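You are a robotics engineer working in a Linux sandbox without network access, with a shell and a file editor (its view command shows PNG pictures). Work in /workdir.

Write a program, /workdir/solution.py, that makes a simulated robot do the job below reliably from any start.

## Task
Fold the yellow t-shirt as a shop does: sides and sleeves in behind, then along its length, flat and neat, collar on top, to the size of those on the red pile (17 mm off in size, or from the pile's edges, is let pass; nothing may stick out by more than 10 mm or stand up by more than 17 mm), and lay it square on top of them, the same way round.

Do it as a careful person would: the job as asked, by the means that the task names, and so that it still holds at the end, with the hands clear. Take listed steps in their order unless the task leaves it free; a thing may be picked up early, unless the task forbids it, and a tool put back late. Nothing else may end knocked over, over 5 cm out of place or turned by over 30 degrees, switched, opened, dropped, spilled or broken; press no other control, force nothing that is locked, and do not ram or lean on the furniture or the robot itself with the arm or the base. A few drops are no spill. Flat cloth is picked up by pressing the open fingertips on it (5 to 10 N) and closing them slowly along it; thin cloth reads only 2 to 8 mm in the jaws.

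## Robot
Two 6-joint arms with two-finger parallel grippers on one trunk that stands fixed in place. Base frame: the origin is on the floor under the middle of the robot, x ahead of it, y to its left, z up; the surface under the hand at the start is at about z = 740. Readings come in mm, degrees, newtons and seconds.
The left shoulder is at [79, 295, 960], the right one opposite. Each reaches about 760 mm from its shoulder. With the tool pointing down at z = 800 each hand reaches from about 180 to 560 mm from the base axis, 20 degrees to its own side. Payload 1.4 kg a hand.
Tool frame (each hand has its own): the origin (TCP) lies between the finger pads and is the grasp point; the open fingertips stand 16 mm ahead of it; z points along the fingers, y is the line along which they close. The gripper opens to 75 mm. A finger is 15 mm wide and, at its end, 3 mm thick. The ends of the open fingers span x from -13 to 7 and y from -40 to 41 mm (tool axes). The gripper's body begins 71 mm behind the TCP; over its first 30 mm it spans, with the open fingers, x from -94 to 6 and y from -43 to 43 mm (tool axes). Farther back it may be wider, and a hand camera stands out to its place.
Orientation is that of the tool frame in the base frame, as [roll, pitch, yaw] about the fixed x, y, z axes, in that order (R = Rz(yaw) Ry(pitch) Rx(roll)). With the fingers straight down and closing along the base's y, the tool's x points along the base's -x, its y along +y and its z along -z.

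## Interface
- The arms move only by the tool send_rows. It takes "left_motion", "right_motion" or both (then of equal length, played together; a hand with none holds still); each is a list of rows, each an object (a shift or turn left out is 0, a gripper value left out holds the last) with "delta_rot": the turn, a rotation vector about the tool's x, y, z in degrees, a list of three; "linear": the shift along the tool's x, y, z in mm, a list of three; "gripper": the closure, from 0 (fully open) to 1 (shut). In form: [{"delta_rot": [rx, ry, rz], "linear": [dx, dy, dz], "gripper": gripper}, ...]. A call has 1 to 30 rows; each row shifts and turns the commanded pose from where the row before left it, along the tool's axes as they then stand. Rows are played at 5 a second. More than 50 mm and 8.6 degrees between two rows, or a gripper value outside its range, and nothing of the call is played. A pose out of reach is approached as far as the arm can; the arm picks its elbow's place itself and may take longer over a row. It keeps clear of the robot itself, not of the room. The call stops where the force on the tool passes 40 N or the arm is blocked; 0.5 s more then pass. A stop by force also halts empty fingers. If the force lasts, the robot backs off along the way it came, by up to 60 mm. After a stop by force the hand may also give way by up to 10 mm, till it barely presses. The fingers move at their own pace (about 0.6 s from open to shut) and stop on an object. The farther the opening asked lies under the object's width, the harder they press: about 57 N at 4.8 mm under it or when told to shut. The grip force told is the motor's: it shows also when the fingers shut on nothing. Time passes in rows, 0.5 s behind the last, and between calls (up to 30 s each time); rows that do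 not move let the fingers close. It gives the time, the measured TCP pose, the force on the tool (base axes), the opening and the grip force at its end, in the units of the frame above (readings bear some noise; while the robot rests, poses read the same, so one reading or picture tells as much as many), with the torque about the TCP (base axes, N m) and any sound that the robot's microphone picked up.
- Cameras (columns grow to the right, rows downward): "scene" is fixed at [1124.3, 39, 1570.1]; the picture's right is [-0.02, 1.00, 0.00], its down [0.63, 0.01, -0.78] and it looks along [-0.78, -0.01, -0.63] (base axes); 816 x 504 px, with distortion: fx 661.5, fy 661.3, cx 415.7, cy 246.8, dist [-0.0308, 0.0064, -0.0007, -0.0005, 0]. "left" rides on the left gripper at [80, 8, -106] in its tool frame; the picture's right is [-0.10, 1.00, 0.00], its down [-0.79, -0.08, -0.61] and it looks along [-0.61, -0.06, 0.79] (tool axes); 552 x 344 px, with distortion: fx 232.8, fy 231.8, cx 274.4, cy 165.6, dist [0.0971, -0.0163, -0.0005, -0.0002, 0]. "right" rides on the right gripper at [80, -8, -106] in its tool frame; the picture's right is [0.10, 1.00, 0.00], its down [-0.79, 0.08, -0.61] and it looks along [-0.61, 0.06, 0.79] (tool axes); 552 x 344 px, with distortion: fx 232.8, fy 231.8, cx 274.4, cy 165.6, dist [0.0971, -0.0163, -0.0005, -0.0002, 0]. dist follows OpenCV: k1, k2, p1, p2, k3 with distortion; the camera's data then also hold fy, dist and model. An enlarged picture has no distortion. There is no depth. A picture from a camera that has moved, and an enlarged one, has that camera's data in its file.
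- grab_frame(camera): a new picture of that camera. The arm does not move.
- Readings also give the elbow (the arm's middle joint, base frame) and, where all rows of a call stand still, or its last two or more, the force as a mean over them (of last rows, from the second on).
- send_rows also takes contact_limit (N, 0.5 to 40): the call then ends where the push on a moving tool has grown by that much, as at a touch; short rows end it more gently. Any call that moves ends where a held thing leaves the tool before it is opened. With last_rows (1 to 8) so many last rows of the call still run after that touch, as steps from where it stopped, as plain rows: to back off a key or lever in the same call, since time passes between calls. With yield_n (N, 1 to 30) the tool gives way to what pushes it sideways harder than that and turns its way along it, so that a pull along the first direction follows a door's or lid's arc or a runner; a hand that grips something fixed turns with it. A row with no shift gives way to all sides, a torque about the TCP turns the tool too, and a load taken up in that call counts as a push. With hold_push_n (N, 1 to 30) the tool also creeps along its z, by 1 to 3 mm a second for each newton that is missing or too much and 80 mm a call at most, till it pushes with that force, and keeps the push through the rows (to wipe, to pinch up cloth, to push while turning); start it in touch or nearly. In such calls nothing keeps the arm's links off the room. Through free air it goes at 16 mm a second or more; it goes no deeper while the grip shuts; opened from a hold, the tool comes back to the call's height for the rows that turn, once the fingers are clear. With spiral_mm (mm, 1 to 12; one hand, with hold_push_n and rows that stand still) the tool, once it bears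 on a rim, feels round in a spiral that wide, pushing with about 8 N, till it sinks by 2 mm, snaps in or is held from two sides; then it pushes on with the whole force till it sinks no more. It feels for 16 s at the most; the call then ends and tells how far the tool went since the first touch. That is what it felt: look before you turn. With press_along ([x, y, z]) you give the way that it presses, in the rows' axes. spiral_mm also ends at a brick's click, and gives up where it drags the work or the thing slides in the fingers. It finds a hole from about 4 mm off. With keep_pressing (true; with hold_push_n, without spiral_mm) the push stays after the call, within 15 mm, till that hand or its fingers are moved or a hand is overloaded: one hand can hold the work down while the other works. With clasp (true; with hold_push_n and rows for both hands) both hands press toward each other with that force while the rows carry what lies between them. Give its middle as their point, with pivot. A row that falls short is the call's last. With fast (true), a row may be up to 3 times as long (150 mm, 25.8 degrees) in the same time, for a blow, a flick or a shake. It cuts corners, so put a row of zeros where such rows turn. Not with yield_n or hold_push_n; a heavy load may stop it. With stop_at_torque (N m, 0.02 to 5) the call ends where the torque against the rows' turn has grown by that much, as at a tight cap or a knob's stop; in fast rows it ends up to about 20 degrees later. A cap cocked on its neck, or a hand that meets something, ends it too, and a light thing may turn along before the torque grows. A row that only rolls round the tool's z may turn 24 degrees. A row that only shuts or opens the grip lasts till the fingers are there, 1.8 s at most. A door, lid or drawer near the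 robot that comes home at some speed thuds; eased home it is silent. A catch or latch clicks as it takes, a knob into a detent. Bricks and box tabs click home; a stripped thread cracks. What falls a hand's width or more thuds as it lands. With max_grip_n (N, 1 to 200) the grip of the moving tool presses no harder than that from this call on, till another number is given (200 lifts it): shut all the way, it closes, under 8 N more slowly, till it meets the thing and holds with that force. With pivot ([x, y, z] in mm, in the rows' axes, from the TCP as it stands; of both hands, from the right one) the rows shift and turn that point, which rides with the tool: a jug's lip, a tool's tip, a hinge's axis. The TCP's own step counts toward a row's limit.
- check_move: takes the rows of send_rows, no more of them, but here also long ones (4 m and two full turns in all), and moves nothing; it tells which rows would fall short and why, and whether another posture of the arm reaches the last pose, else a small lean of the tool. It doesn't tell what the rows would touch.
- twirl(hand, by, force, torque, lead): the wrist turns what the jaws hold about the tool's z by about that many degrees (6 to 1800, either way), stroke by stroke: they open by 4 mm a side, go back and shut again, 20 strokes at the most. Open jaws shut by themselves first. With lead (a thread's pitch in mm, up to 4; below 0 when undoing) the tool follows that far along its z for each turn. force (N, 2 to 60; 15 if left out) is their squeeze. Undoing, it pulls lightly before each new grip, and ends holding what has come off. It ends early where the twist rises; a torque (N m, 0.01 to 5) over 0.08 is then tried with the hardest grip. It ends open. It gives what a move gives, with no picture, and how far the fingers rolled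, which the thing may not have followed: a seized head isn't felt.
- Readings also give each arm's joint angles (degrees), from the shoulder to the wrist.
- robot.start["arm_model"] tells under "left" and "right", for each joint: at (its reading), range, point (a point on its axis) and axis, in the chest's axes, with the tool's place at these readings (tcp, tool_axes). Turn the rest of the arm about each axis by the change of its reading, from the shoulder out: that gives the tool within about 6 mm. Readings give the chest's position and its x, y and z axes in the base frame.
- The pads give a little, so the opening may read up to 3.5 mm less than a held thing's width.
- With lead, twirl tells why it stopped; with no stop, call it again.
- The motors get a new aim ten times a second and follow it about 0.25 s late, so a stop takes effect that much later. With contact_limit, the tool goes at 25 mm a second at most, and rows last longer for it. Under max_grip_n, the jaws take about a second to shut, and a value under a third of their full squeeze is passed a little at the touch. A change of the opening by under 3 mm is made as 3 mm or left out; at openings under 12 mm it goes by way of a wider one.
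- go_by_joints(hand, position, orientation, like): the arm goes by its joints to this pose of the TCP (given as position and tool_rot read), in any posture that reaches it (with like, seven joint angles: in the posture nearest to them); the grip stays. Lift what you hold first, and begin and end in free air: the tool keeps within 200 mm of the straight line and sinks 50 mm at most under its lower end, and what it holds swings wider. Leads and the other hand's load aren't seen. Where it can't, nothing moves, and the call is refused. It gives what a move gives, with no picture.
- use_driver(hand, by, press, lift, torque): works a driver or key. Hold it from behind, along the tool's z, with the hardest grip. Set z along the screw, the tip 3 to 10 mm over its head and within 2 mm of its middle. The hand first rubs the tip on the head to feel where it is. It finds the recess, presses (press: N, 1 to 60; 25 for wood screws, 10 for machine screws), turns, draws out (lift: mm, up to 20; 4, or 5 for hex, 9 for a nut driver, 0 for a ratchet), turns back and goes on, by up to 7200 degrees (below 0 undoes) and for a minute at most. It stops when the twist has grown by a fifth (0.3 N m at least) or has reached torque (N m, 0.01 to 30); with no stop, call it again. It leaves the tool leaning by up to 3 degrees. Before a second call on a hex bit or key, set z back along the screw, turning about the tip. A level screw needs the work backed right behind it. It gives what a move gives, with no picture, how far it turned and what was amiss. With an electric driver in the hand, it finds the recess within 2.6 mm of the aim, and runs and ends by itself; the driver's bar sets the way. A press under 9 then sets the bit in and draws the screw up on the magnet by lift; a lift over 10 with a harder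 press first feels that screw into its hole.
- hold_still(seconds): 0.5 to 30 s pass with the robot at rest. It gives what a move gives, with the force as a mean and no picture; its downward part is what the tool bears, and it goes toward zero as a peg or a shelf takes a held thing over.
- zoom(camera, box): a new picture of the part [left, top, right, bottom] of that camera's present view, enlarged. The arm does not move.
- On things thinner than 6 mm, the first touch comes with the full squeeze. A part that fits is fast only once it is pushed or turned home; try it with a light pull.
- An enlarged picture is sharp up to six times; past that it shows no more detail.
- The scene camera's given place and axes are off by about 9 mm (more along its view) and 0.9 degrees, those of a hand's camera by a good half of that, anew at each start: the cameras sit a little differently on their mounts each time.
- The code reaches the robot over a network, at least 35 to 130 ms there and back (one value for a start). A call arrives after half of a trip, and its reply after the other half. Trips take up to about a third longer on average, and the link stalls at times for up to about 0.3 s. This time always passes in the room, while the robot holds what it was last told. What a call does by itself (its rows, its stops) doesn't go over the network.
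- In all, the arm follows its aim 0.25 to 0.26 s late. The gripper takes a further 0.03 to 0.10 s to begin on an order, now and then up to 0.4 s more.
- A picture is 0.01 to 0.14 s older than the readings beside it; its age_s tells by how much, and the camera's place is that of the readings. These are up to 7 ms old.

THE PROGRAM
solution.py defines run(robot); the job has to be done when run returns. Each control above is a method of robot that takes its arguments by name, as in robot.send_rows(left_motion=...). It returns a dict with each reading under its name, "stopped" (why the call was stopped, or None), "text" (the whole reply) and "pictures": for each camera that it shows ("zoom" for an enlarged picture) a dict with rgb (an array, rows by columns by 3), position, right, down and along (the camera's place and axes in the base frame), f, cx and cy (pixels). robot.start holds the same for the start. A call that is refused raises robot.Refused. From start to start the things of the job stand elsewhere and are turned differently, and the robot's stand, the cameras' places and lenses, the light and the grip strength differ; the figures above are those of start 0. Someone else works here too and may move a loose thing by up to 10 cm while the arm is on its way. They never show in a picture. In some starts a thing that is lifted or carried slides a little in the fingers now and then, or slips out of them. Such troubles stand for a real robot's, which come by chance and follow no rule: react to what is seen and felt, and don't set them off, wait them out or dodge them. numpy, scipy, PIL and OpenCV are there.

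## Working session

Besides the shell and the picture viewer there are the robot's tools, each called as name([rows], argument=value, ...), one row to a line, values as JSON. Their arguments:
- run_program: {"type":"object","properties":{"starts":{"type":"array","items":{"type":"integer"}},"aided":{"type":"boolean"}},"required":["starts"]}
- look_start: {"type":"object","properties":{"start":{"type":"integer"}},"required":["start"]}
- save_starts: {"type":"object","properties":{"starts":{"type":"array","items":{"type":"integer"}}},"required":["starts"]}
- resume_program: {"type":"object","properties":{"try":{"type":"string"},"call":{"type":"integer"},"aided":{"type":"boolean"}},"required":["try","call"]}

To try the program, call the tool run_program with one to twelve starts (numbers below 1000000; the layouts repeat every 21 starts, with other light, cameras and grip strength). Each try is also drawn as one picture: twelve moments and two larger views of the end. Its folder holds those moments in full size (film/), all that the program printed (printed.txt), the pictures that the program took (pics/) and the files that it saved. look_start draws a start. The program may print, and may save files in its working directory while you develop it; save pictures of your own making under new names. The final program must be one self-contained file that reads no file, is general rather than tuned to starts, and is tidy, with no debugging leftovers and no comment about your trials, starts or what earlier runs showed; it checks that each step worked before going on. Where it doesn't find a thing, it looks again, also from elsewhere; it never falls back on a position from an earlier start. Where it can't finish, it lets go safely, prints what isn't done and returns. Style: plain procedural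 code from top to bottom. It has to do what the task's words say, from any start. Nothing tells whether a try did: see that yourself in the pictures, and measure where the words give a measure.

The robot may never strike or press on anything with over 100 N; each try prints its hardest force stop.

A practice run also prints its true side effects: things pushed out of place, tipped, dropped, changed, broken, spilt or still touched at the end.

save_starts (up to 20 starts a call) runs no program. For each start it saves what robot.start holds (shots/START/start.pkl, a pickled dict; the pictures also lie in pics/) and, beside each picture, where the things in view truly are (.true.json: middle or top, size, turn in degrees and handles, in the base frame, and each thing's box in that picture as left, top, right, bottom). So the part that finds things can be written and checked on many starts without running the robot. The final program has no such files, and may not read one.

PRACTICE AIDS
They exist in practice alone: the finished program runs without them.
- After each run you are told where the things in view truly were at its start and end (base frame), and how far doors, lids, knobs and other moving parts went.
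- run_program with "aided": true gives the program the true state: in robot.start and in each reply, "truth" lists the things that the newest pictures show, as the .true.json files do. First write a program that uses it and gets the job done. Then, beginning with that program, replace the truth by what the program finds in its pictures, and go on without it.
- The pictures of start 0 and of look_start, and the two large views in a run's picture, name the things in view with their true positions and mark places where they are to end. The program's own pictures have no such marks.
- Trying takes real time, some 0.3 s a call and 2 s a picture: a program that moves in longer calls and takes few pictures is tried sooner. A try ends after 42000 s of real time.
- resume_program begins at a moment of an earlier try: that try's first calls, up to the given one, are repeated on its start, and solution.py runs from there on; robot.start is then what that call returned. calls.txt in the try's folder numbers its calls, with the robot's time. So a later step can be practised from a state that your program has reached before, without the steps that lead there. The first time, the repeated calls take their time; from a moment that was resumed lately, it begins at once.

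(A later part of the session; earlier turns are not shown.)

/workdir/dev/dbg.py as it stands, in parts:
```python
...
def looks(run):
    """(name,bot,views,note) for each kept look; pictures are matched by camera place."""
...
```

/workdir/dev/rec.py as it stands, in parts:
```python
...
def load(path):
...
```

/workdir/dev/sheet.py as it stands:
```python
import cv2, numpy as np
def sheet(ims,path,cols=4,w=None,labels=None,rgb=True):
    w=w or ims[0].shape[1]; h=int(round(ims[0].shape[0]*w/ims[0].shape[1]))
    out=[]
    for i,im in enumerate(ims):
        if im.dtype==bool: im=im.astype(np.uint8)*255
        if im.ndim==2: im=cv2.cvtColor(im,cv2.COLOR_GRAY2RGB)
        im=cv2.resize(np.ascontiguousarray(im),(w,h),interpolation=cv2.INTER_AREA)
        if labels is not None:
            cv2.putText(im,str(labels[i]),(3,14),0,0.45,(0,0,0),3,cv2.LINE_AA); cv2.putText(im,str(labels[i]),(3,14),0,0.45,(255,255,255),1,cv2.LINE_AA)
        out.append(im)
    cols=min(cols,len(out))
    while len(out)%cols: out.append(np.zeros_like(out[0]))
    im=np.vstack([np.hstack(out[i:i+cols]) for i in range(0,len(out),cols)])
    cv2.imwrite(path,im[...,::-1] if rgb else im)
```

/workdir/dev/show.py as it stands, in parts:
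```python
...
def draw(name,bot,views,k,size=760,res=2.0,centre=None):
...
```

View /workdir/view/b.png

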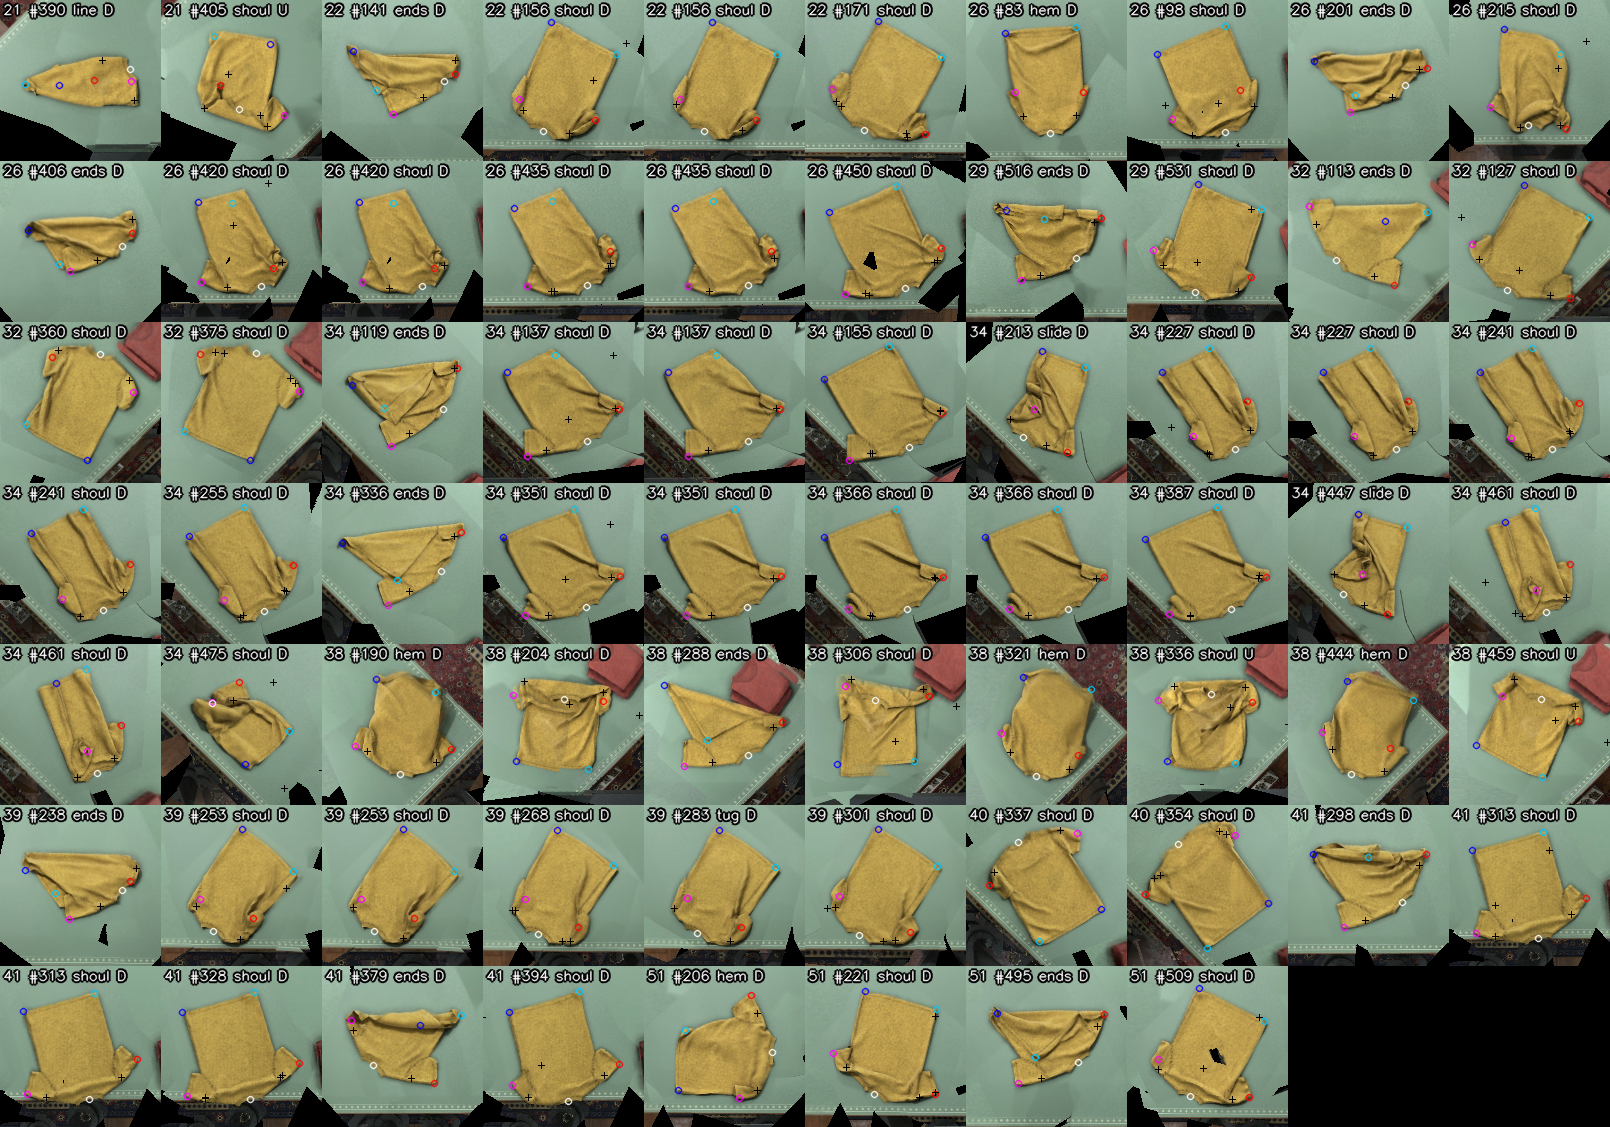

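View /workdir/view/a.png

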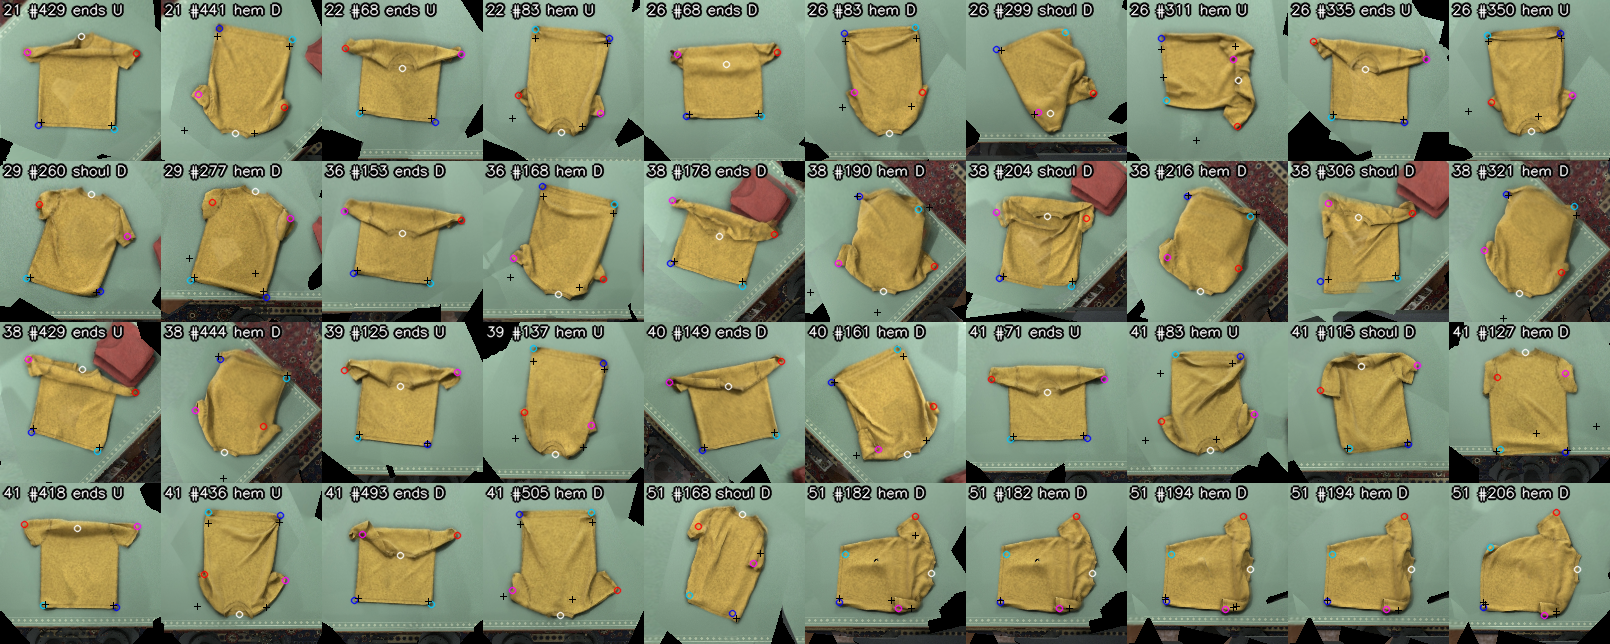

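```bash
cd /workdir/dev; cat > show6.py <<'E'
"""ends states followed by a given kind"""
from dbg import *
import glob,os
from show import draw
from multiprocessing import Pool
opt=dict(a.split('=') for a in sys.argv[3:] if '=' in a); N=int(opt.get('cols',8)); size=int(opt.get('size',620)); res=float(opt.get('res',3.1))
runs=sorted((os.path.basename(p) for p in glob.glob(f'/workdir/runs/{sys.argv[1]}_*')),key=lambda r:int(r.split('start')[1]))
def one(r):
    L=[l for l in looks(r)]; row=[]
    for z,a,b in zip(L,L[1:],L[2:]):
        if a[0]=='ends' and b[0].split()[0] in sys.argv[2].split(','):
            row+=[(draw(*l,size,res),f"{r.split('start')[1]} #{l[3]['n']} {l[0][:5]}") for l in ((z,a) if 'pair' in opt else (a,))]
    return row
with Pool(2) as p: R=sum(p.map(one,runs),[])
sheet([a for a,_ in R],'/workdir/view/a.png',N,labels=[b for _,b in R])
E
./py show6.py 029 line pair=1
```

```text
(no output)
```

View /workdir/view/a.png

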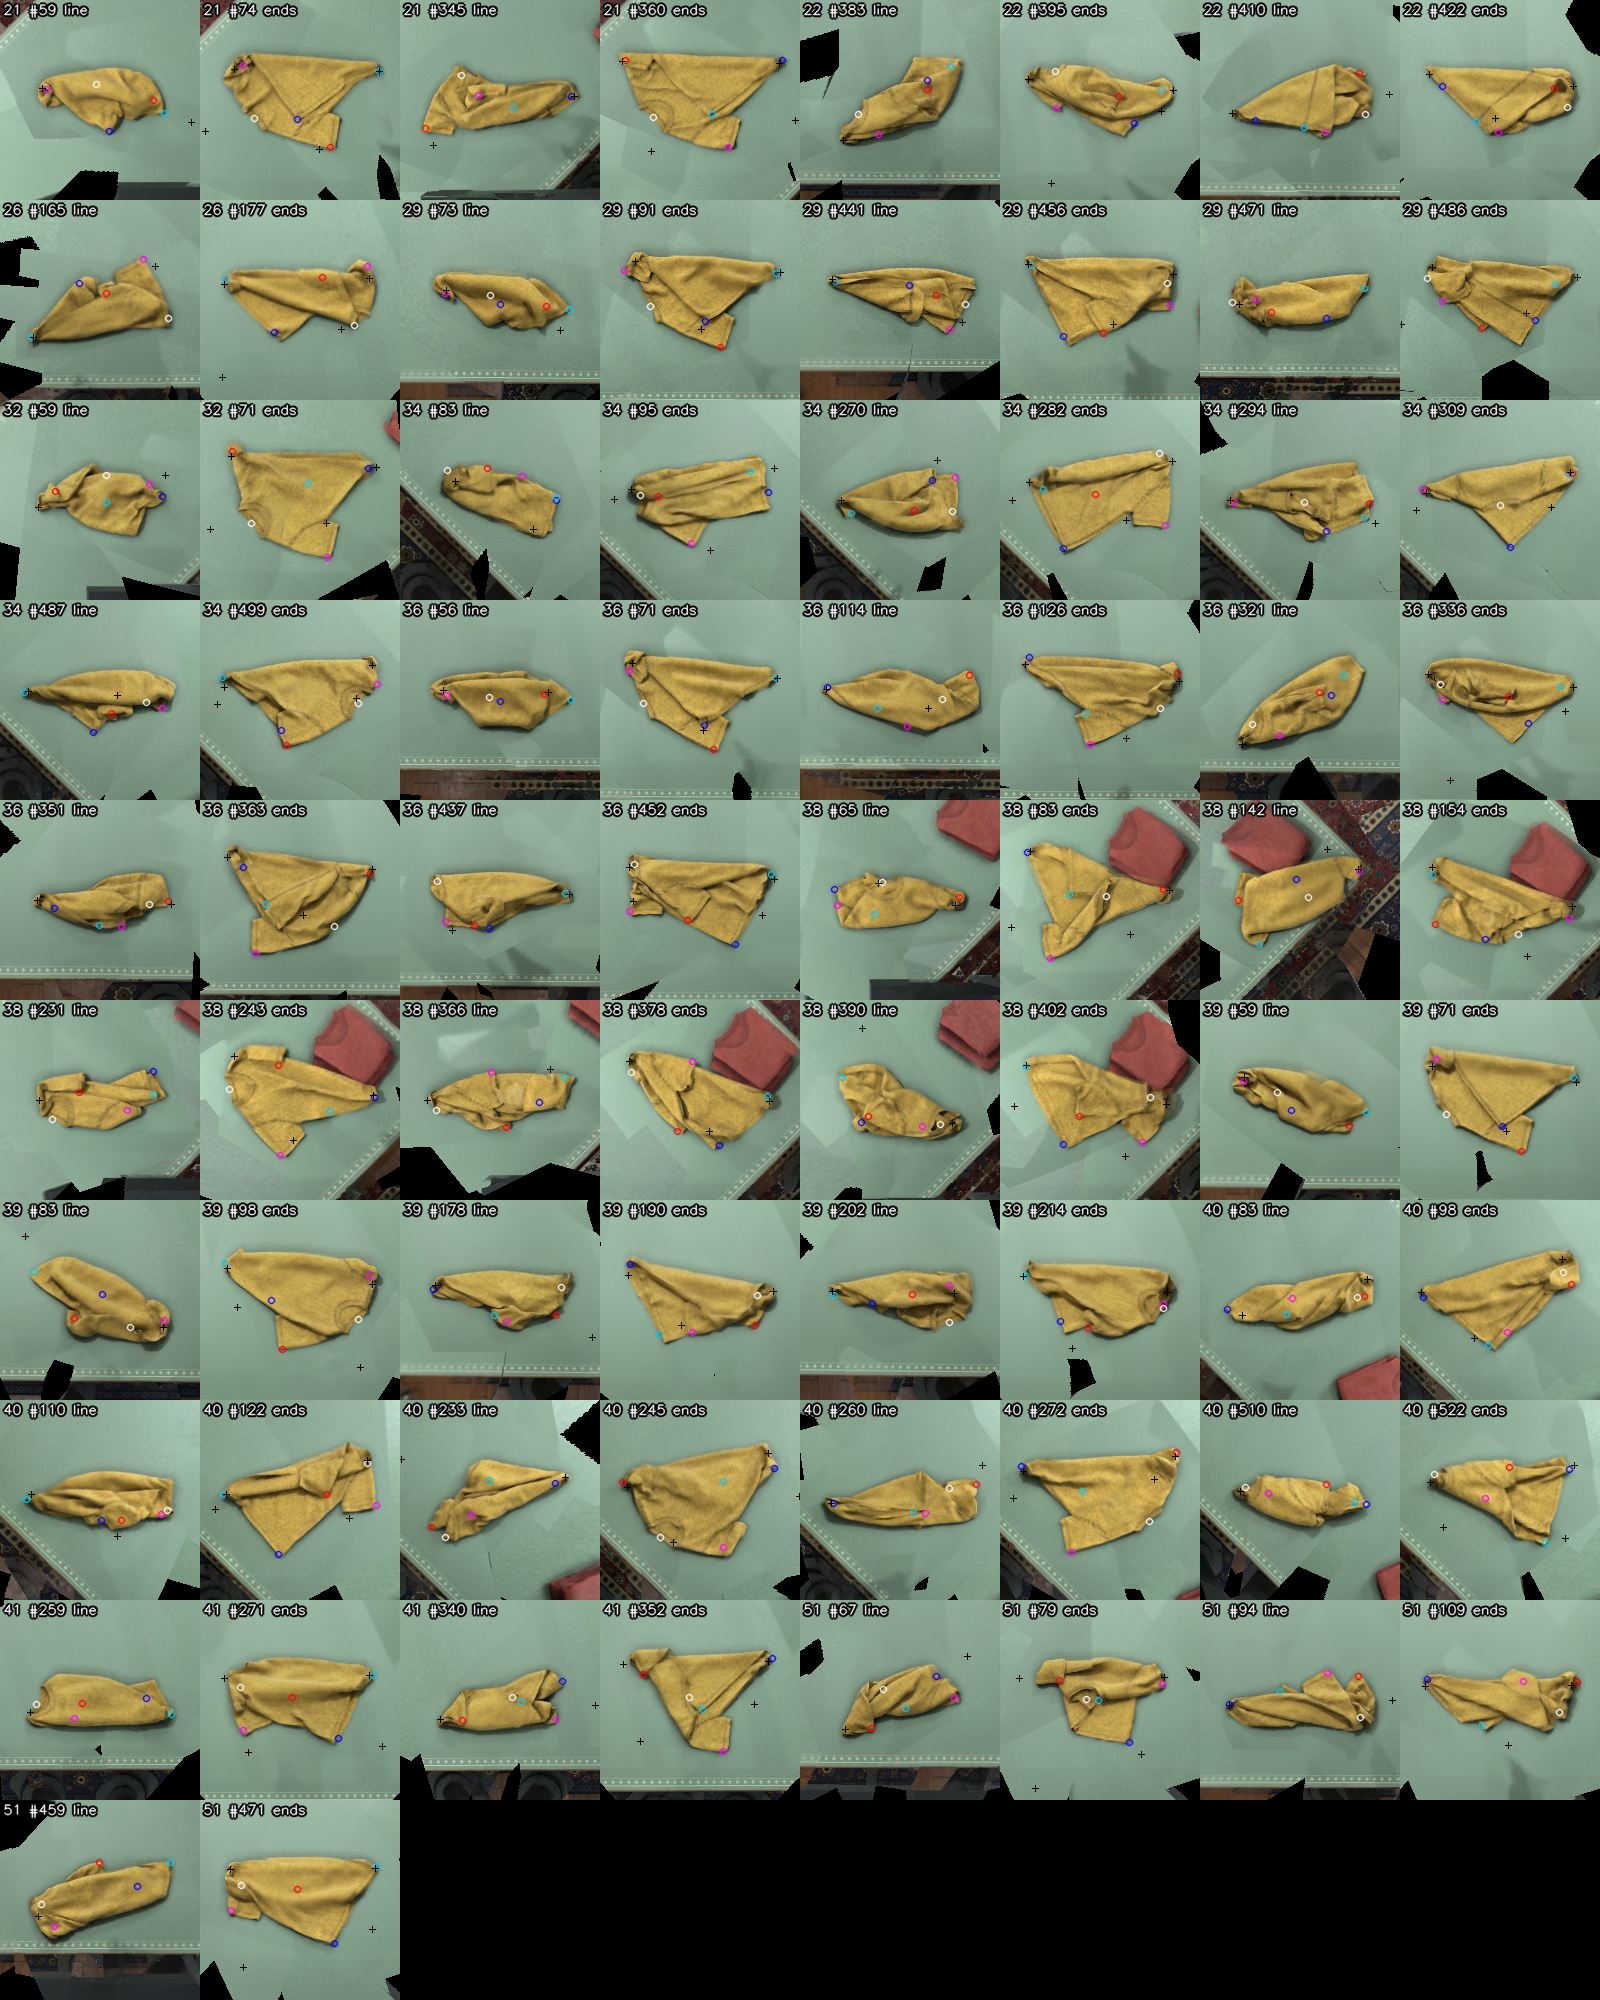

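```bash
cd /workdir/runs; sed -n '/LOOK #141/,/LOOK #284/p' 029_start22/printed.txt | cut -c1-200 | sed -e 's/ F\[[^]]*\]//g' | head -150
```

```text
LOOK #141 after ends t=68min area 72024 views 5 {'centre': [592.0, 99.0, 750.0], 'top_z': 777.0} 
neck? 1.45 [ 545.7  -72.2 -134.2]
  #142 send_rows t=217.0 real=11/4071 L [525.3, 140.2, 1189.1] w74.8 R [477.9, -119.4, 1183.4] w75.0 
FACE truly down score 0.022  ('neck', array([-15.3,   1. ]))
flat? [ 238.8  101.1 -179.2] gaps body 41 yoke -99
flat? [ 239.5   36.2 -179. ] gaps body 224 yoke 224
shoulders at -38.2 101.0 [[ -42.5   92.5]
 [ -32.9 -108.1]]
MOVE shoulders strain 3.6 cost 6.2 [320.  220.  153.3] right [ 641.6 -106.2  744.1]->[272.7 126.2 755.1] jaws [95.8 39.7] lean [35. 20.] left [491.   26.6 742.5]->[367.3 313.8 755.1] jaws [ 55.8 -13.3
  #145 send_rows t=222.1 real=13/4090 L [495.5, 33.4, 881.9] w35.6 R [635.9, -103.0, 890.4] w36.0 
  #146 send_rows t=225.4 real=79/4169 L [492.4, 35.1, 757.5] w4.8 R [633.7, -98.7, 765.6] w2.8 
   got right [-3.   3.6 -3.9] w2.8 left [ 1.2  6.  -1.2] w4.8 
  #147 send_rows t=231.0 real=152/4320 L [368.0, 310.7, 771.8] w3.8 R [277.5, 131.9, 780.8] w2.6 
   laid right [ 2.8 -0.2  2.1] w2.6 left [2.4 1.4 1.8] w3.8 
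  #149 send_rows t=233.3 real=50/4376 L [346.0, 320.9, 908.8] w31.8 R [253.5, 140.4, 918.2] w31.6 
  #150 send_rows t=235.1 real=6/4382 L [410.0, 139.5, 1133.3] w75.0 R [245.6, -88.8, 1039.2] w74.6 
  #154 send_rows t=239.7 real=13/4400 L [310.4, 189.0, 1139.0] w75.0 R [505.1, -77.1, 1155.6] w74.6 
LOOK #156 after shoulders t=73min area 131228 views 5 {'centre': [460.0, 155.0, 746.0], 'top_z': 776.0} 
neck? 0.63 [ 271.   236.7 -207.8]
  #157 send_rows t=242.1 real=6/4409 L [337.9, 312.0, 1158.7] w75.0 R [504.8, -76.9, 1155.8] w74.6 
FACE truly down score 0.019  ('neck', array([-11.5,  -1.8]))
flat? [ 281.9  258.4 -207.6] gaps body 11 yoke -99
flat? [ 277.2  251.1 -206.2] gaps body 11 yoke 9
sleeves [array([-130.8,  193.1]), array([-149.9, -168.7])] neck [-0.8 15.7]
shoulders at -65.08 158.60000000000002 [[ -85.3  135.2]
 [ -56.4 -153.1]]
MOVE shoulders strain 0.6 cost 4.9 [340.  220.  153.3] right [283.4  77.4 741.3]->[266.8  74.8 755.1] jaws [162.2 152.6] lean [10. 20.] left [392.2 345.9 741.3]->[413.2 365.2 755.1] jaws [152.2 144.8]
  #160 send_rows t=246.8 real=14/4428 L [391.3, 344.8, 878.7] w36.0 R [277.9, 88.1, 885.5] w35.6 
  #161 send_rows t=249.6 real=81/4509 L [393.9, 342.2, 756.4] w2.8 R [279.0, 89.0, 763.8] w2.8 
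   got right [ 1.8 -2.4 -1.4] w2.8 left [ 5.7 -1.3  0.9] w2.8 
  #162 send_rows t=255.8 real=201/4710 L [416.6, 361.1, 773.9] w2.8 R [270.2, 83.2, 777.5] w2.4 
   laid right [ 2.8 -3.4  1. ] w2.4 left [ 5.9 -2.8  3.6] w2.8 
  #164 send_rows t=258.2 real=43/4759 L [390.6, 376.0, 909.5] w31.8 R [246.0, 92.9, 913.7] w31.6 
  #165 send_rows t=261.4 real=9/4768 L [409.7, 254.7, 1218.8] w75.0 R [506.3, -76.3, 1156.1] w75.0 
  #169 send_rows t=265.4 real=10/4783 L [289.5, 86.9, 1197.5] w75.0 R [249.6, -86.2, 1123.9] w75.0 
LOOK #171 after shoulders t=80min area 142160 views 5 {'centre': [468.0, 159.0, 744.0], 'top_z': 763.0} 
neck? 0.63 [ 287.6  254.4 -207.4]
  #172 send_rows t=267.7 real=5/4791 L [381.3, 278.6, 1263.7] w75.0 R [249.5, -86.1, 1123.9] w75.0 
FACE truly down score 0.022  ('neck', array([-10.4,   1.8]))
flat? [ 294.6  264.4 -209.1] gaps body 11 yoke -99
flat? [ 291.1  260.3 -208.3] gaps body 11 yoke 3
sleeves [array([-121.2,  239.4]), array([-120.6, -206.8])] neck [0.3 6.8]
try at [ 291.1  260.3 -208.3] strain 5.8 rough 1.9
MOVE side strain 5.8 cost 0.0  left [292.    6.  741.9]->[393.1 193.5 762.1] jaws [61.7 57.5] lean [15.  0.] right [590.  -54.  744.1]->[614.5  -8.5 762.1] jaws [ 1.7 10.9] lean [35. 30.] 
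  #175 send_rows t=272.1 real=11/4807 L [312.7, -4.8, 878.9] w26.4 R [592.9, -85.1, 892.3] w26.4 
  #176 send_rows t=275.4 real=69/4876 L [305.6, 5.8, 767.6] w2.0 R [588.9, -69.1, 761.3] w2.4 
   got left [4.7 0.  2.9] w2.0 right [-1.4 -5.3 -3.1] w2.4 
  #177 send_rows t=277.9 real=74/4951 L [399.9, 188.3, 783.0] w1.8 R [611.4, -9.9, 791.6] w2.2 
   laid left [ 4.2 -5.2  3.1] w1.8 right [3.1 0.5 2.9] w2.2 
   edge pts 1 33 -380:22(8) -300:26(4) -220:27(4) -140:27(10) -60:27(7)
   beyond [22.8 29.2] opposite None
   trim {'left': array([19. , 35.2,  0. ]), 'right': array([19. , 35.2,  0. ])} {'left': array([ 1.2, -2. ,  3.1]), 'right': array([ 0.4, -1.7,  2.9])}
  #181 send_rows t=279.5 real=30/5000 L [418.2, 223.0, 781.3] w1.8 R [629.7, 26.5, 792.3] w2.2 
   edge pts 1 30 -380:-4(8) -300:2(3) -220:8(5) -140:8(10) -60:10(4)
   beyond [-4.5 14.4] opposite None
   trim {'left': array([ 8.4, 15.6,  0. ]), 'right': array([-3.6, -6.7,  0. ])} {'left': array([20. , 33.4,  1.7]), 'right': array([19. , 34.3,  2.6])}
  #184 send_rows t=280.6 real=29/5040 L [426.3, 239.1, 781.3] w1.8 R [623.3, 20.7, 784.4] w2.2 
   edge pts 1 30 -380:0(7) -300:1(4) -220:0(6) -140:-1(10) -60:0(3)
   beyond [ 0.6 -1. ] opposite None
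   trimmed {'left': array([28.3, 49.8,  1.9]), 'right': array([12.3, 28.3, -5.1])}
  #187 send_rows t=283.0 real=62/5115 L [437.9, 262.9, 925.7] w31.8 R [606.8, 22.7, 944.8] w32.2 
  #188 send_rows t=285.3 real=7/5122 L [406.6, 256.6, 1225.6] w74.4 R [243.3, -91.8, 1040.5] w75.0 
  #192 send_rows t=289.4 real=10/5138 L [524.7, 139.7, 1188.6] w74.4 R [503.9, -75.6, 1157.8] w75.0 
LOOK #194 after side t=86min area 109568 views 5 {'centre': [487.0, 183.0, 746.0], 'top_z': 768.0} 
   edge pts 1 103 -380:1(28) -300:2(20) -220:1(22) -140:2(20) -60:0(13)
   after release [1.5 0.9]
flat? [ 294.9  255.  -207.1] gaps body 5 yoke 3
edge 1 at collar 90 hem 102 rough 3.3
try at [ 294.9  255.  -207.1] strain 114.2 rough 56.2
make way [ 294.9  255.  -207.1] -> [ 262.7 -140.7  198.3] share 1
MOVE slide strain 0.9 cost 0.0 [ 262.7 -140.7 -161.7] left [440.8 320.8 744.7]->[318.5   9.3 744.4] jaws [32.9 78.3] lean [5.  2.5] right [539.3  73.9 747.8]->[563.3 -94.3 746.8] jaws [122.9 168.3] le
  #195 send_rows t=298.2 real=22/5169 L [445.3, 319.9, 883.3] w74.4 R [536.1, 77.2, 896.9] w75.0 
  #196 send_rows t=302.8 real=161/5331 L [329.5, 9.6, 763.6] w74.6 R [564.5, -98.9, 764.4] w75.0 
   slid left [ 5.7 -2.5 -1.3] w74.6 right [ 0.6 -7.3 -5.2] w75.0 
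  #198 send_rows t=304.2 real=57/5399 L [334.5, 9.6, 873.7] w74.4 R [564.9, -99.1, 872.5] w75.0 
  #199 send_rows t=305.5 real=6/5405 L [395.4, 30.9, 905.2] w74.4 R [529.1, -102.9, 918.0] w75.0  right hand out of reach, approached as far as the arm can: row 2 (r
  #200 go_by_joints t=306.3 real=2/5408 L [396.2, 31.5, 904.7] w74.4 R [529.0, -103.5, 917.3] w75.0 
  #201 go_by_joints t=307.2 real=2/5410 L [396.1, 31.4, 904.8] w74.4 R [529.1, -103.3, 918.8] w75.0 
  #205 send_rows t=310.4 real=8/5424 L [457.5, 101.1, 1068.8] w74.4 R [380.8, -158.1, 1099.0] w75.0 
  #208 send_rows t=314.4 real=11/5438 L [562.5, 239.9, 1061.9] w74.4 R [473.9, -169.8, 1225.3] w75.0 
LOOK #210 after slide t=91min area 107280 views 7 {'centre': [451.0, -47.0, 746.0], 'top_z': 768.0} 
flat? [ 261.1 -129.7 -162.9] gaps body 7 yoke 7
edge 1 at collar 78 hem 109 rough 6.1
try at [ 261.1 -129.7 -162.9] strain 3.2 rough 2.2
MOVE side strain 3.2 cost 0.0  right [322.   84.  741.3]->[349.1 -41.  762.1] jaws [102.2 102.8] lean [10.  0.] left [616.  128.  744.1]->[638.3  25.  762.1] jaws [92.2 99.7] lean [35. 45.] 
  #211 send_rows t=318.1 real=9/5451 L [590.5, 127.5, 880.7] w25.8 R [298.0, 90.6, 890.2] w26.0 
  #212 send_rows t=320.9 real=79/5530 L [605.2, 125.4, 753.8] w2.0 R [315.0, 92.9, 763.2] w3.2 
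   got right [-2.8 -4.4 -1.9] w3.2 left [-5.7 -2.7 -2.1] w2.0 
  #213 send_rows t=323.4 real=86/5616 L [627.4, 30.1, 773.0] w1.8 R [345.9, -27.9, 785.7] w3.2 
   laid right [-4.1  2.5  3.7] w3.2 left [-6.4 -0.2  4. ] w1.8 
   edge pts -1 25 -380:11(10) -300:16(4) -140:22(4) -60:27(7)
   edge pts 1 33 -380:21(7) -300:0(4) -220:1(10) -140:0(10) -60:-1(2)
   beyond [ 9.8 29.5] opposite [18.3 -9.9]
   trim {'right': array([  8.5, -39.1,   0. ]), 'left': array([  6.7, -30.9,   0. ])} {'right': array([-0.1,  1.1,  3.7]), 'left': array([-0.2,  0.2,  4. ])}
  #217 send_rows t=325.0 real=39/5675 L [633.2, -1.4, 773.1] w1.8 R [354.1, -69.4, 779.4] w3.2 
   edge pts -1 28 -380:-4(10) -300:0(3) -140:6(8) -60:6(7)
   edge pts 1 31 -380:9(9) -220:1(5) -140:0(10) -60:0(7)
   beyond [-5.3  9.3] opposite [10.3 -3.5]
   trim {'right': array([  4. , -18.5,   0. ]), 'left': array([-0.2,  1. ,  0. ])} {'right': array([  7.2, -39.5,  -1.6]), 'left': array([  5.4, -31.4,   3.3])}
  #220 send_rows t=326.2 real=35/5725 L [634.0, -1.0, 773.9] w1.8 R [359.1, -89.2, 779.4] w3.2 
   edge pts -1 28 -380:-4(10) -300:-2(2) -140:1(9) -60:0(7)
   edge pts 1 27 -380:10(8) -220:0(2) -140:0(10) -60:-1(7)
   beyond [-4.5  2.2] opposite [10.5 -4.1]
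   trimmed {'right': array([ 11.8, -58.7,  -1.2]), 'left': array([  6.2, -31.1,   4.1])}
  #223 send_rows t=328.7 real=60/5798 L [611.3, -5.1, 908.4] w31.8 R [364.8, -110.9, 926.4] w32.2 
  #224 send_rows t=332.1 real=11/5809 L [651.3, 110.3, 997.4] w74.8 R [419.6, -128.8, 1143.4] w74.8 
  #228 send_rows t=336.9 real=15/5830 L [378.0, 223.3, 1154.1] w74.8 R [324.1, -186.1, 1155.0] w74.8 
LOOK #230 after side t=97min area 77240 views 5 {'centre': [457.0, -69.0, 748.0], 'top_z': 775.0} 
   edge pts -1 139 -380:-3(30) -300:0(30) -220:2(30) -140:0(33) -60:0(16)
   after release [-2.2  1.9]
FOLDED [ 465.4  -68.6 -167.4] [435.1 181.8] out 2.7 in -16.7 ('neck', array([204.8,  16.2]))
try at [ 465.4  -68.6 -167.4] strain 3.7 rough 4.0
MOVE length strain 3.7 cost 0.0  right [ 298.  -178.   742.5]->[679.2 -93.  768.1] jaws [-167.4 -179.4] lean [20.  48.4] left [268.  -42.  743.4]->[648.6  42.8 768.1] jaws [12.6  9.1] lean [28.  48.4]
  #231 send_rows t=341.4 real=14/5848 L [274.1, -33.7, 883.5] w32.0 R [299.9, -173.7, 884.5] w32.4 
  #232 send_rows t=344.2 real=81/5929 L [274.0, -33.1, 760.2] w2.2 R [301.1, -171.5, 762.5] w2.8 
   got right [3.1 2.1 0.4] w2.8 left [1.9 2.6 0.5] w2.2 
  #233 send_rows t=347.9 real=134/6063 L [638.6, 48.8, 772.9] w2.0 R [664.5, -94.3, 790.4] w2.4 
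   laid right [-5.2  1.5 -3.4] w2.4 left [-6.7  1.3 -2.8] w2.0 
   trim {'right': array([ 2.9, -0.6,  3.4]), 'left': array([4.9, 0.5, 2.8])} {'right': array([-2.9,  0.6, -3.4]), 'left': array([-4.9, -0.5, -2.8])}
   trimmed {'right': array([-2.9,  0.6, -3.4]), 'left': array([-4.9, -0.5, -2.8])}
  #235 send_rows t=350.7 real=112/6185 L [646.2, 85.7, 914.1] w32.0 R [692.0, -87.4, 930.7] w32.4 
  #236 send_rows t=354.1 real=32/6218 L [471.2, 271.5, 1198.2] w74.8 R [456.5, -332.1, 1206.6] w75.0 
  #240 send_rows t=356.4 real=5/6228 L [498.1, 86.3, 1142.0] w74.8 R [565.2, -475.5, 1122.9] w75.0 
PILE [ 487.4 -373.5  -19.6] [227.8 184.7] [([493.0, -376.0, 771.0], -109.0), ([491.0, -370.0, 750.0], -112.0)]
  #243 send_rows t=361.7 real=13/6245 L [563.3, 240.2, 1061.4] w74.8 R [473.3, -97.5, 1079.0] w75.0 
  #247 send_rows t=366.3 real=12/6263 L [456.7, 101.3, 1071.7] w74.8 R [540.0, -131.1, 1197.6] w75.0 
LOOK #249 after length t=104min area 38624 views 5 {'centre': [577.0, -39.0, 755.0], 'top_z': 798.0} 
FOLDED [585.7 -39.   14.5] [221.1 190.8] out 2.5 in -20.2 ('neck', array([ 88.1, -19.7]))
try at [589.  -38.2  14.5] strain 37.8 rough 53.7
make way [589.  -38.2  14.5] -> [ 669.4 -164.9  340.4] share 1
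MOVE slide strain 0.6 cost 0.0 [ 669.4 -164.9  -19.6] right [577.5 -32.2 747.3]->[ 663.3 -153.4  747.8] jaws [134.5 100.4] lean [27.5 32.5] 
  #250 send_rows t=371.5 real=14/6282 L [191.0, 494.4, 1081.0] w74.8 R [575.7, -31.6, 893.9] w75.0 
  #251 send_rows t=374.5 real=92/6374 L [191.0, 494.4, 1080.9] w74.8 R [656.7, -151.2, 772.3] w75.0 
   slid right [-2.8  0.4 -0.8] w75.0 
  #253 send_rows t=376.0 real=52/6434 L [191.0, 494.4, 1080.9] w74.8 R [639.8, -152.2, 883.5] w75.0 
  #254 send_rows t=378.6 real=14/6448 L [452.8, 101.0, 1073.7] w74.8 R [538.7, -161.0, 1081.5] w75.0 
  #258 send_rows t=383.2 real=12/6466 L [453.3, 101.1, 1073.8] w74.8 R [590.0, -152.0, 1130.2] w75.0 
LOOK #260 after slide t=108min area 37672 views 5 {'centre': [655.0, -149.0, 754.0], 'top_z': 797.0} 
FOLDED [ 662.5 -154.5  -16.7] [218.3 188.8] out 3.3 in -17.2 ('neck', array([ 89.3, -17.7]))
try at [ 667.1 -155.8  -16.7] strain 0.8 rough 0.8
MOVE tow strain 0.8 cost 0.0  right [ 606.  -228.   742.5]->[ 414.2 -439.4  796.1] jaws [73.3 67.8] lean [20. 15.] 
  #261 send_rows t=386.6 real=10/6479 L [191.0, 497.2, 1078.7] w49.6 R [605.1, -223.1, 886.7] w50.0 
  #262 send_rows t=389.4 real=83/6562 L [191.4, 496.6, 1078.1] w49.6 R [609.0, -219.6, 766.3] w8.4 
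   got right [3.1 6.1 1.1] w8.4 
  #263 send_rows t=392.9 real=128/6690 L [191.4, 496.6, 1078.1] w49.6 R [420.6, -436.3, 818.7] w7.8 
   laid right [5.6 7.9 2.3] w7.8 
   trim {'right': array([-2.5, -1.8, -2.3])} {'right': array([2.5, 1.8, 2.3])}
   trimmed {'right': array([2.5, 1.8, 2.3])}
  #265 send_rows t=395.3 real=69/6767 L [191.4, 496.6, 1078.1] w49.6 R [417.8, -436.3, 953.8] w31.8 
  #266 send_rows t=398.8 real=11/6778 L [467.7, 274.7, 1200.2] w74.8 R [457.6, -335.1, 1203.8] w74.8 
```

```bash
cd /workdir/runs; sed -n '/LOOK #298/,/LOOK #340/p' 029_start41/printed.txt | grep -v '^  #' | cut -c1-220; cd ../dev; ./py -c "
import pickle,numpy as np
np.set_printoptions(precision=0,suppress=True)
L=pickle.load(open('layouts.pkl','rb'))
for s in range(21): print(s,L[s]['table'],[(np.array(t['centre'][:2]),round(t['yaw']+90)) for t in L[s]['red'][:1]],np.array(L[s]['yellow'][:2]))"
```

```text
LOOK #298 after ends t=121min area 105768 views 5 {'centre': [628.0, -2.0, 748.0], 'top_z': 793.0} 
neck? 1.48 [ 506.4 -139.4 -134. ]
FACE truly down score 0.018  ('neck', array([-7.1,  3.8]))
flat? [ 317.3   69.  -180.2] gaps body 49 yoke -99
flat? [ 505.8 -152.2 -133.9] gaps body 169 yoke 13
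shoulders at -65.08 158.60000000000002 [[ -64.   159.8]
 [ -65.5 -154.9]]
MOVE shoulders strain 1.1 cost 17.8 [ 360.  -140.   196.3] right [ 665.8 -204.3  744.8]->[ 405.7 -296.1  755.3] jaws [66.  31.5] lean [40.  0.] left [440.3  15.2 741.5]->[314.3  16.1 755.3] jaws [46. 14.] lean [10.  0.] 
   got right [-4.3  3.6 -2.2] w3.2 left [ 2.   3.6 -1.2] w3.4 
   laid right [1.3 2.2 2.7] w2.9 left [ 6.8 -3.6  0.7] w3.2 
LOOK #313 after shoulders t=126min area 142732 views 5 {'centre': [491.0, -103.0, 744.0], 'top_z': 763.0} 
neck? 3.10 [ 304.5 -173.7 -173.2]
one side? 0.70 [ 292.5 -155.7  195.6]
FACE truly down score 0.016  ('neck', array([-13.1,   7.1]))
flat? [ 293.4 -154.2  195.4] gaps body 7 yoke -99
flat? [ 293.7 -155.2  195.5] gaps body 19 yoke 19
shoulders at -65.08 158.60000000000002 [[ -64.7  159.7]
 [ -66.3 -162.3]]
MOVE shoulders strain 0.8 cost 21.8 [ 360.  -140.   196.3] right [ 397.7 -292.1  740.3]->[ 406.3 -298.4  755.3] jaws [15.6 16.1] lean [0. 0.] left [312.8  18.5 741.5]->[313.7  18.4 755.3] jaws [15.6 14.2] lean [10.  0.] 
   got right [ 2.4 -0.4 -0. ] w3.1 left [ 3.6  0.2 -0.7] w3.6 
   laid right [2.5 1.3 4.4] w3.1 left [ 6.3 -0.5 -0.8] w3.5 
LOOK #328 after shoulders t=132min area 143256 views 5 {'centre': [490.0, -108.0, 744.0], 'top_z': 760.0} 
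neck? 3.90 [ 306.7 -181.5 -169.9]
one side? 0.61 [ 299.7 -155.2  191. ]
hem? 0.98 [ 293.8 -162.6  196.2]
MOVE line strain 0.3 cost 0.0 [460.  180.   98.8] right [ 503.  -302.   741.5]->[460.  180.  755.3] jaws [ 163.  -129.8] lean [10. 30.] 
   got right [-9.8  1.1 -0.5] w4.1 
   laid right [ 1.6 -2.9  3.5] w3.8 
LOOK #340 after line t=138min area 47052 views 5 {'centre': [498.0, -14.0, 756.0], 'top_z': 788.0} 
0 [  45.  945.  957. -157.  765.] [(array([ 627., -184.]), 44)] [426.  78.]
1 [  -0.  989. 1166. -205.  560.] [(array([ 493., -376.]), -19)] [508. -76.]
2 [  -0.  988. 1310. -207.  414.] [(array([ 426., -261.]), -2)] [394. 143.]
3 [ -45. 1038. 1372. -256.  362.] [(array([ 268., -499.]), -41)] [ 465. -296.]
4 [  -0. 1041. 1268. -255.  461.] [(array([ 441., -298.]), 14)] [561.  57.]
5 [   0.  989. 1014. -206.  714.] [(array([ 522., -508.]), 10)] [ 461. -253.]
6 [  -0. 1043. 1267. -257.  463.] [(array([ 405., -262.]), 3)] [535.  56.]
7 [  -0.  988. 1217. -206.  513.] [(array([ 459., -360.]), -2)] [507.  12.]
8 [  -0. 1035. 1266. -255.  462.] [(array([ 506., -257.]), 19)] [484.  98.]
9 [  -0.  988. 1164. -205.  561.] [(array([ 436., -361.]), 23)] [505.  -5.]
10 [  -0.  988. 1212. -206.  512.] [(array([ 399., -309.]), 14)] [513. -39.]
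11 [  45.  996. 1011. -209.  712.] [] [414. 140.]
12 [  -0.  989. 1166. -207.  560.] [(array([ 466., -403.]), 9)] [ 482. -128.]
13 [ -45. 1039. 1265. -258.  467.] [(array([ 116., -514.]), -56)] [ 377. -372.]
14 [  45. 1091. 1200. -306.  515.] [(array([614., 161.]), 50)] [329. 418.]
15 [  -0. 1041. 1317. -257.  411.] [(array([ 548., -281.]), -4)] [546. 124.]
16 [  45. 1040. 1205. -256.  513.] [(array([543.,  71.]), 34)] [333. 381.]
17 [  45. 1045. 1158. -256.  567.] [(array([646.,  93.]), 60)] [367. 345.]
18 [  -0. 1041. 1064. -257.  661.] [(array([ 469., -453.]), 32)] [ 433. -186.]
19 [ -45. 1040. 1279. -257.  463.] [(array([ 209., -594.]), -67)] [ 371. -346.]
20 [   0. 1092. 1013. -306.  716.] [(array([ 469., -533.]), 9)] [ 606. -170.]
```

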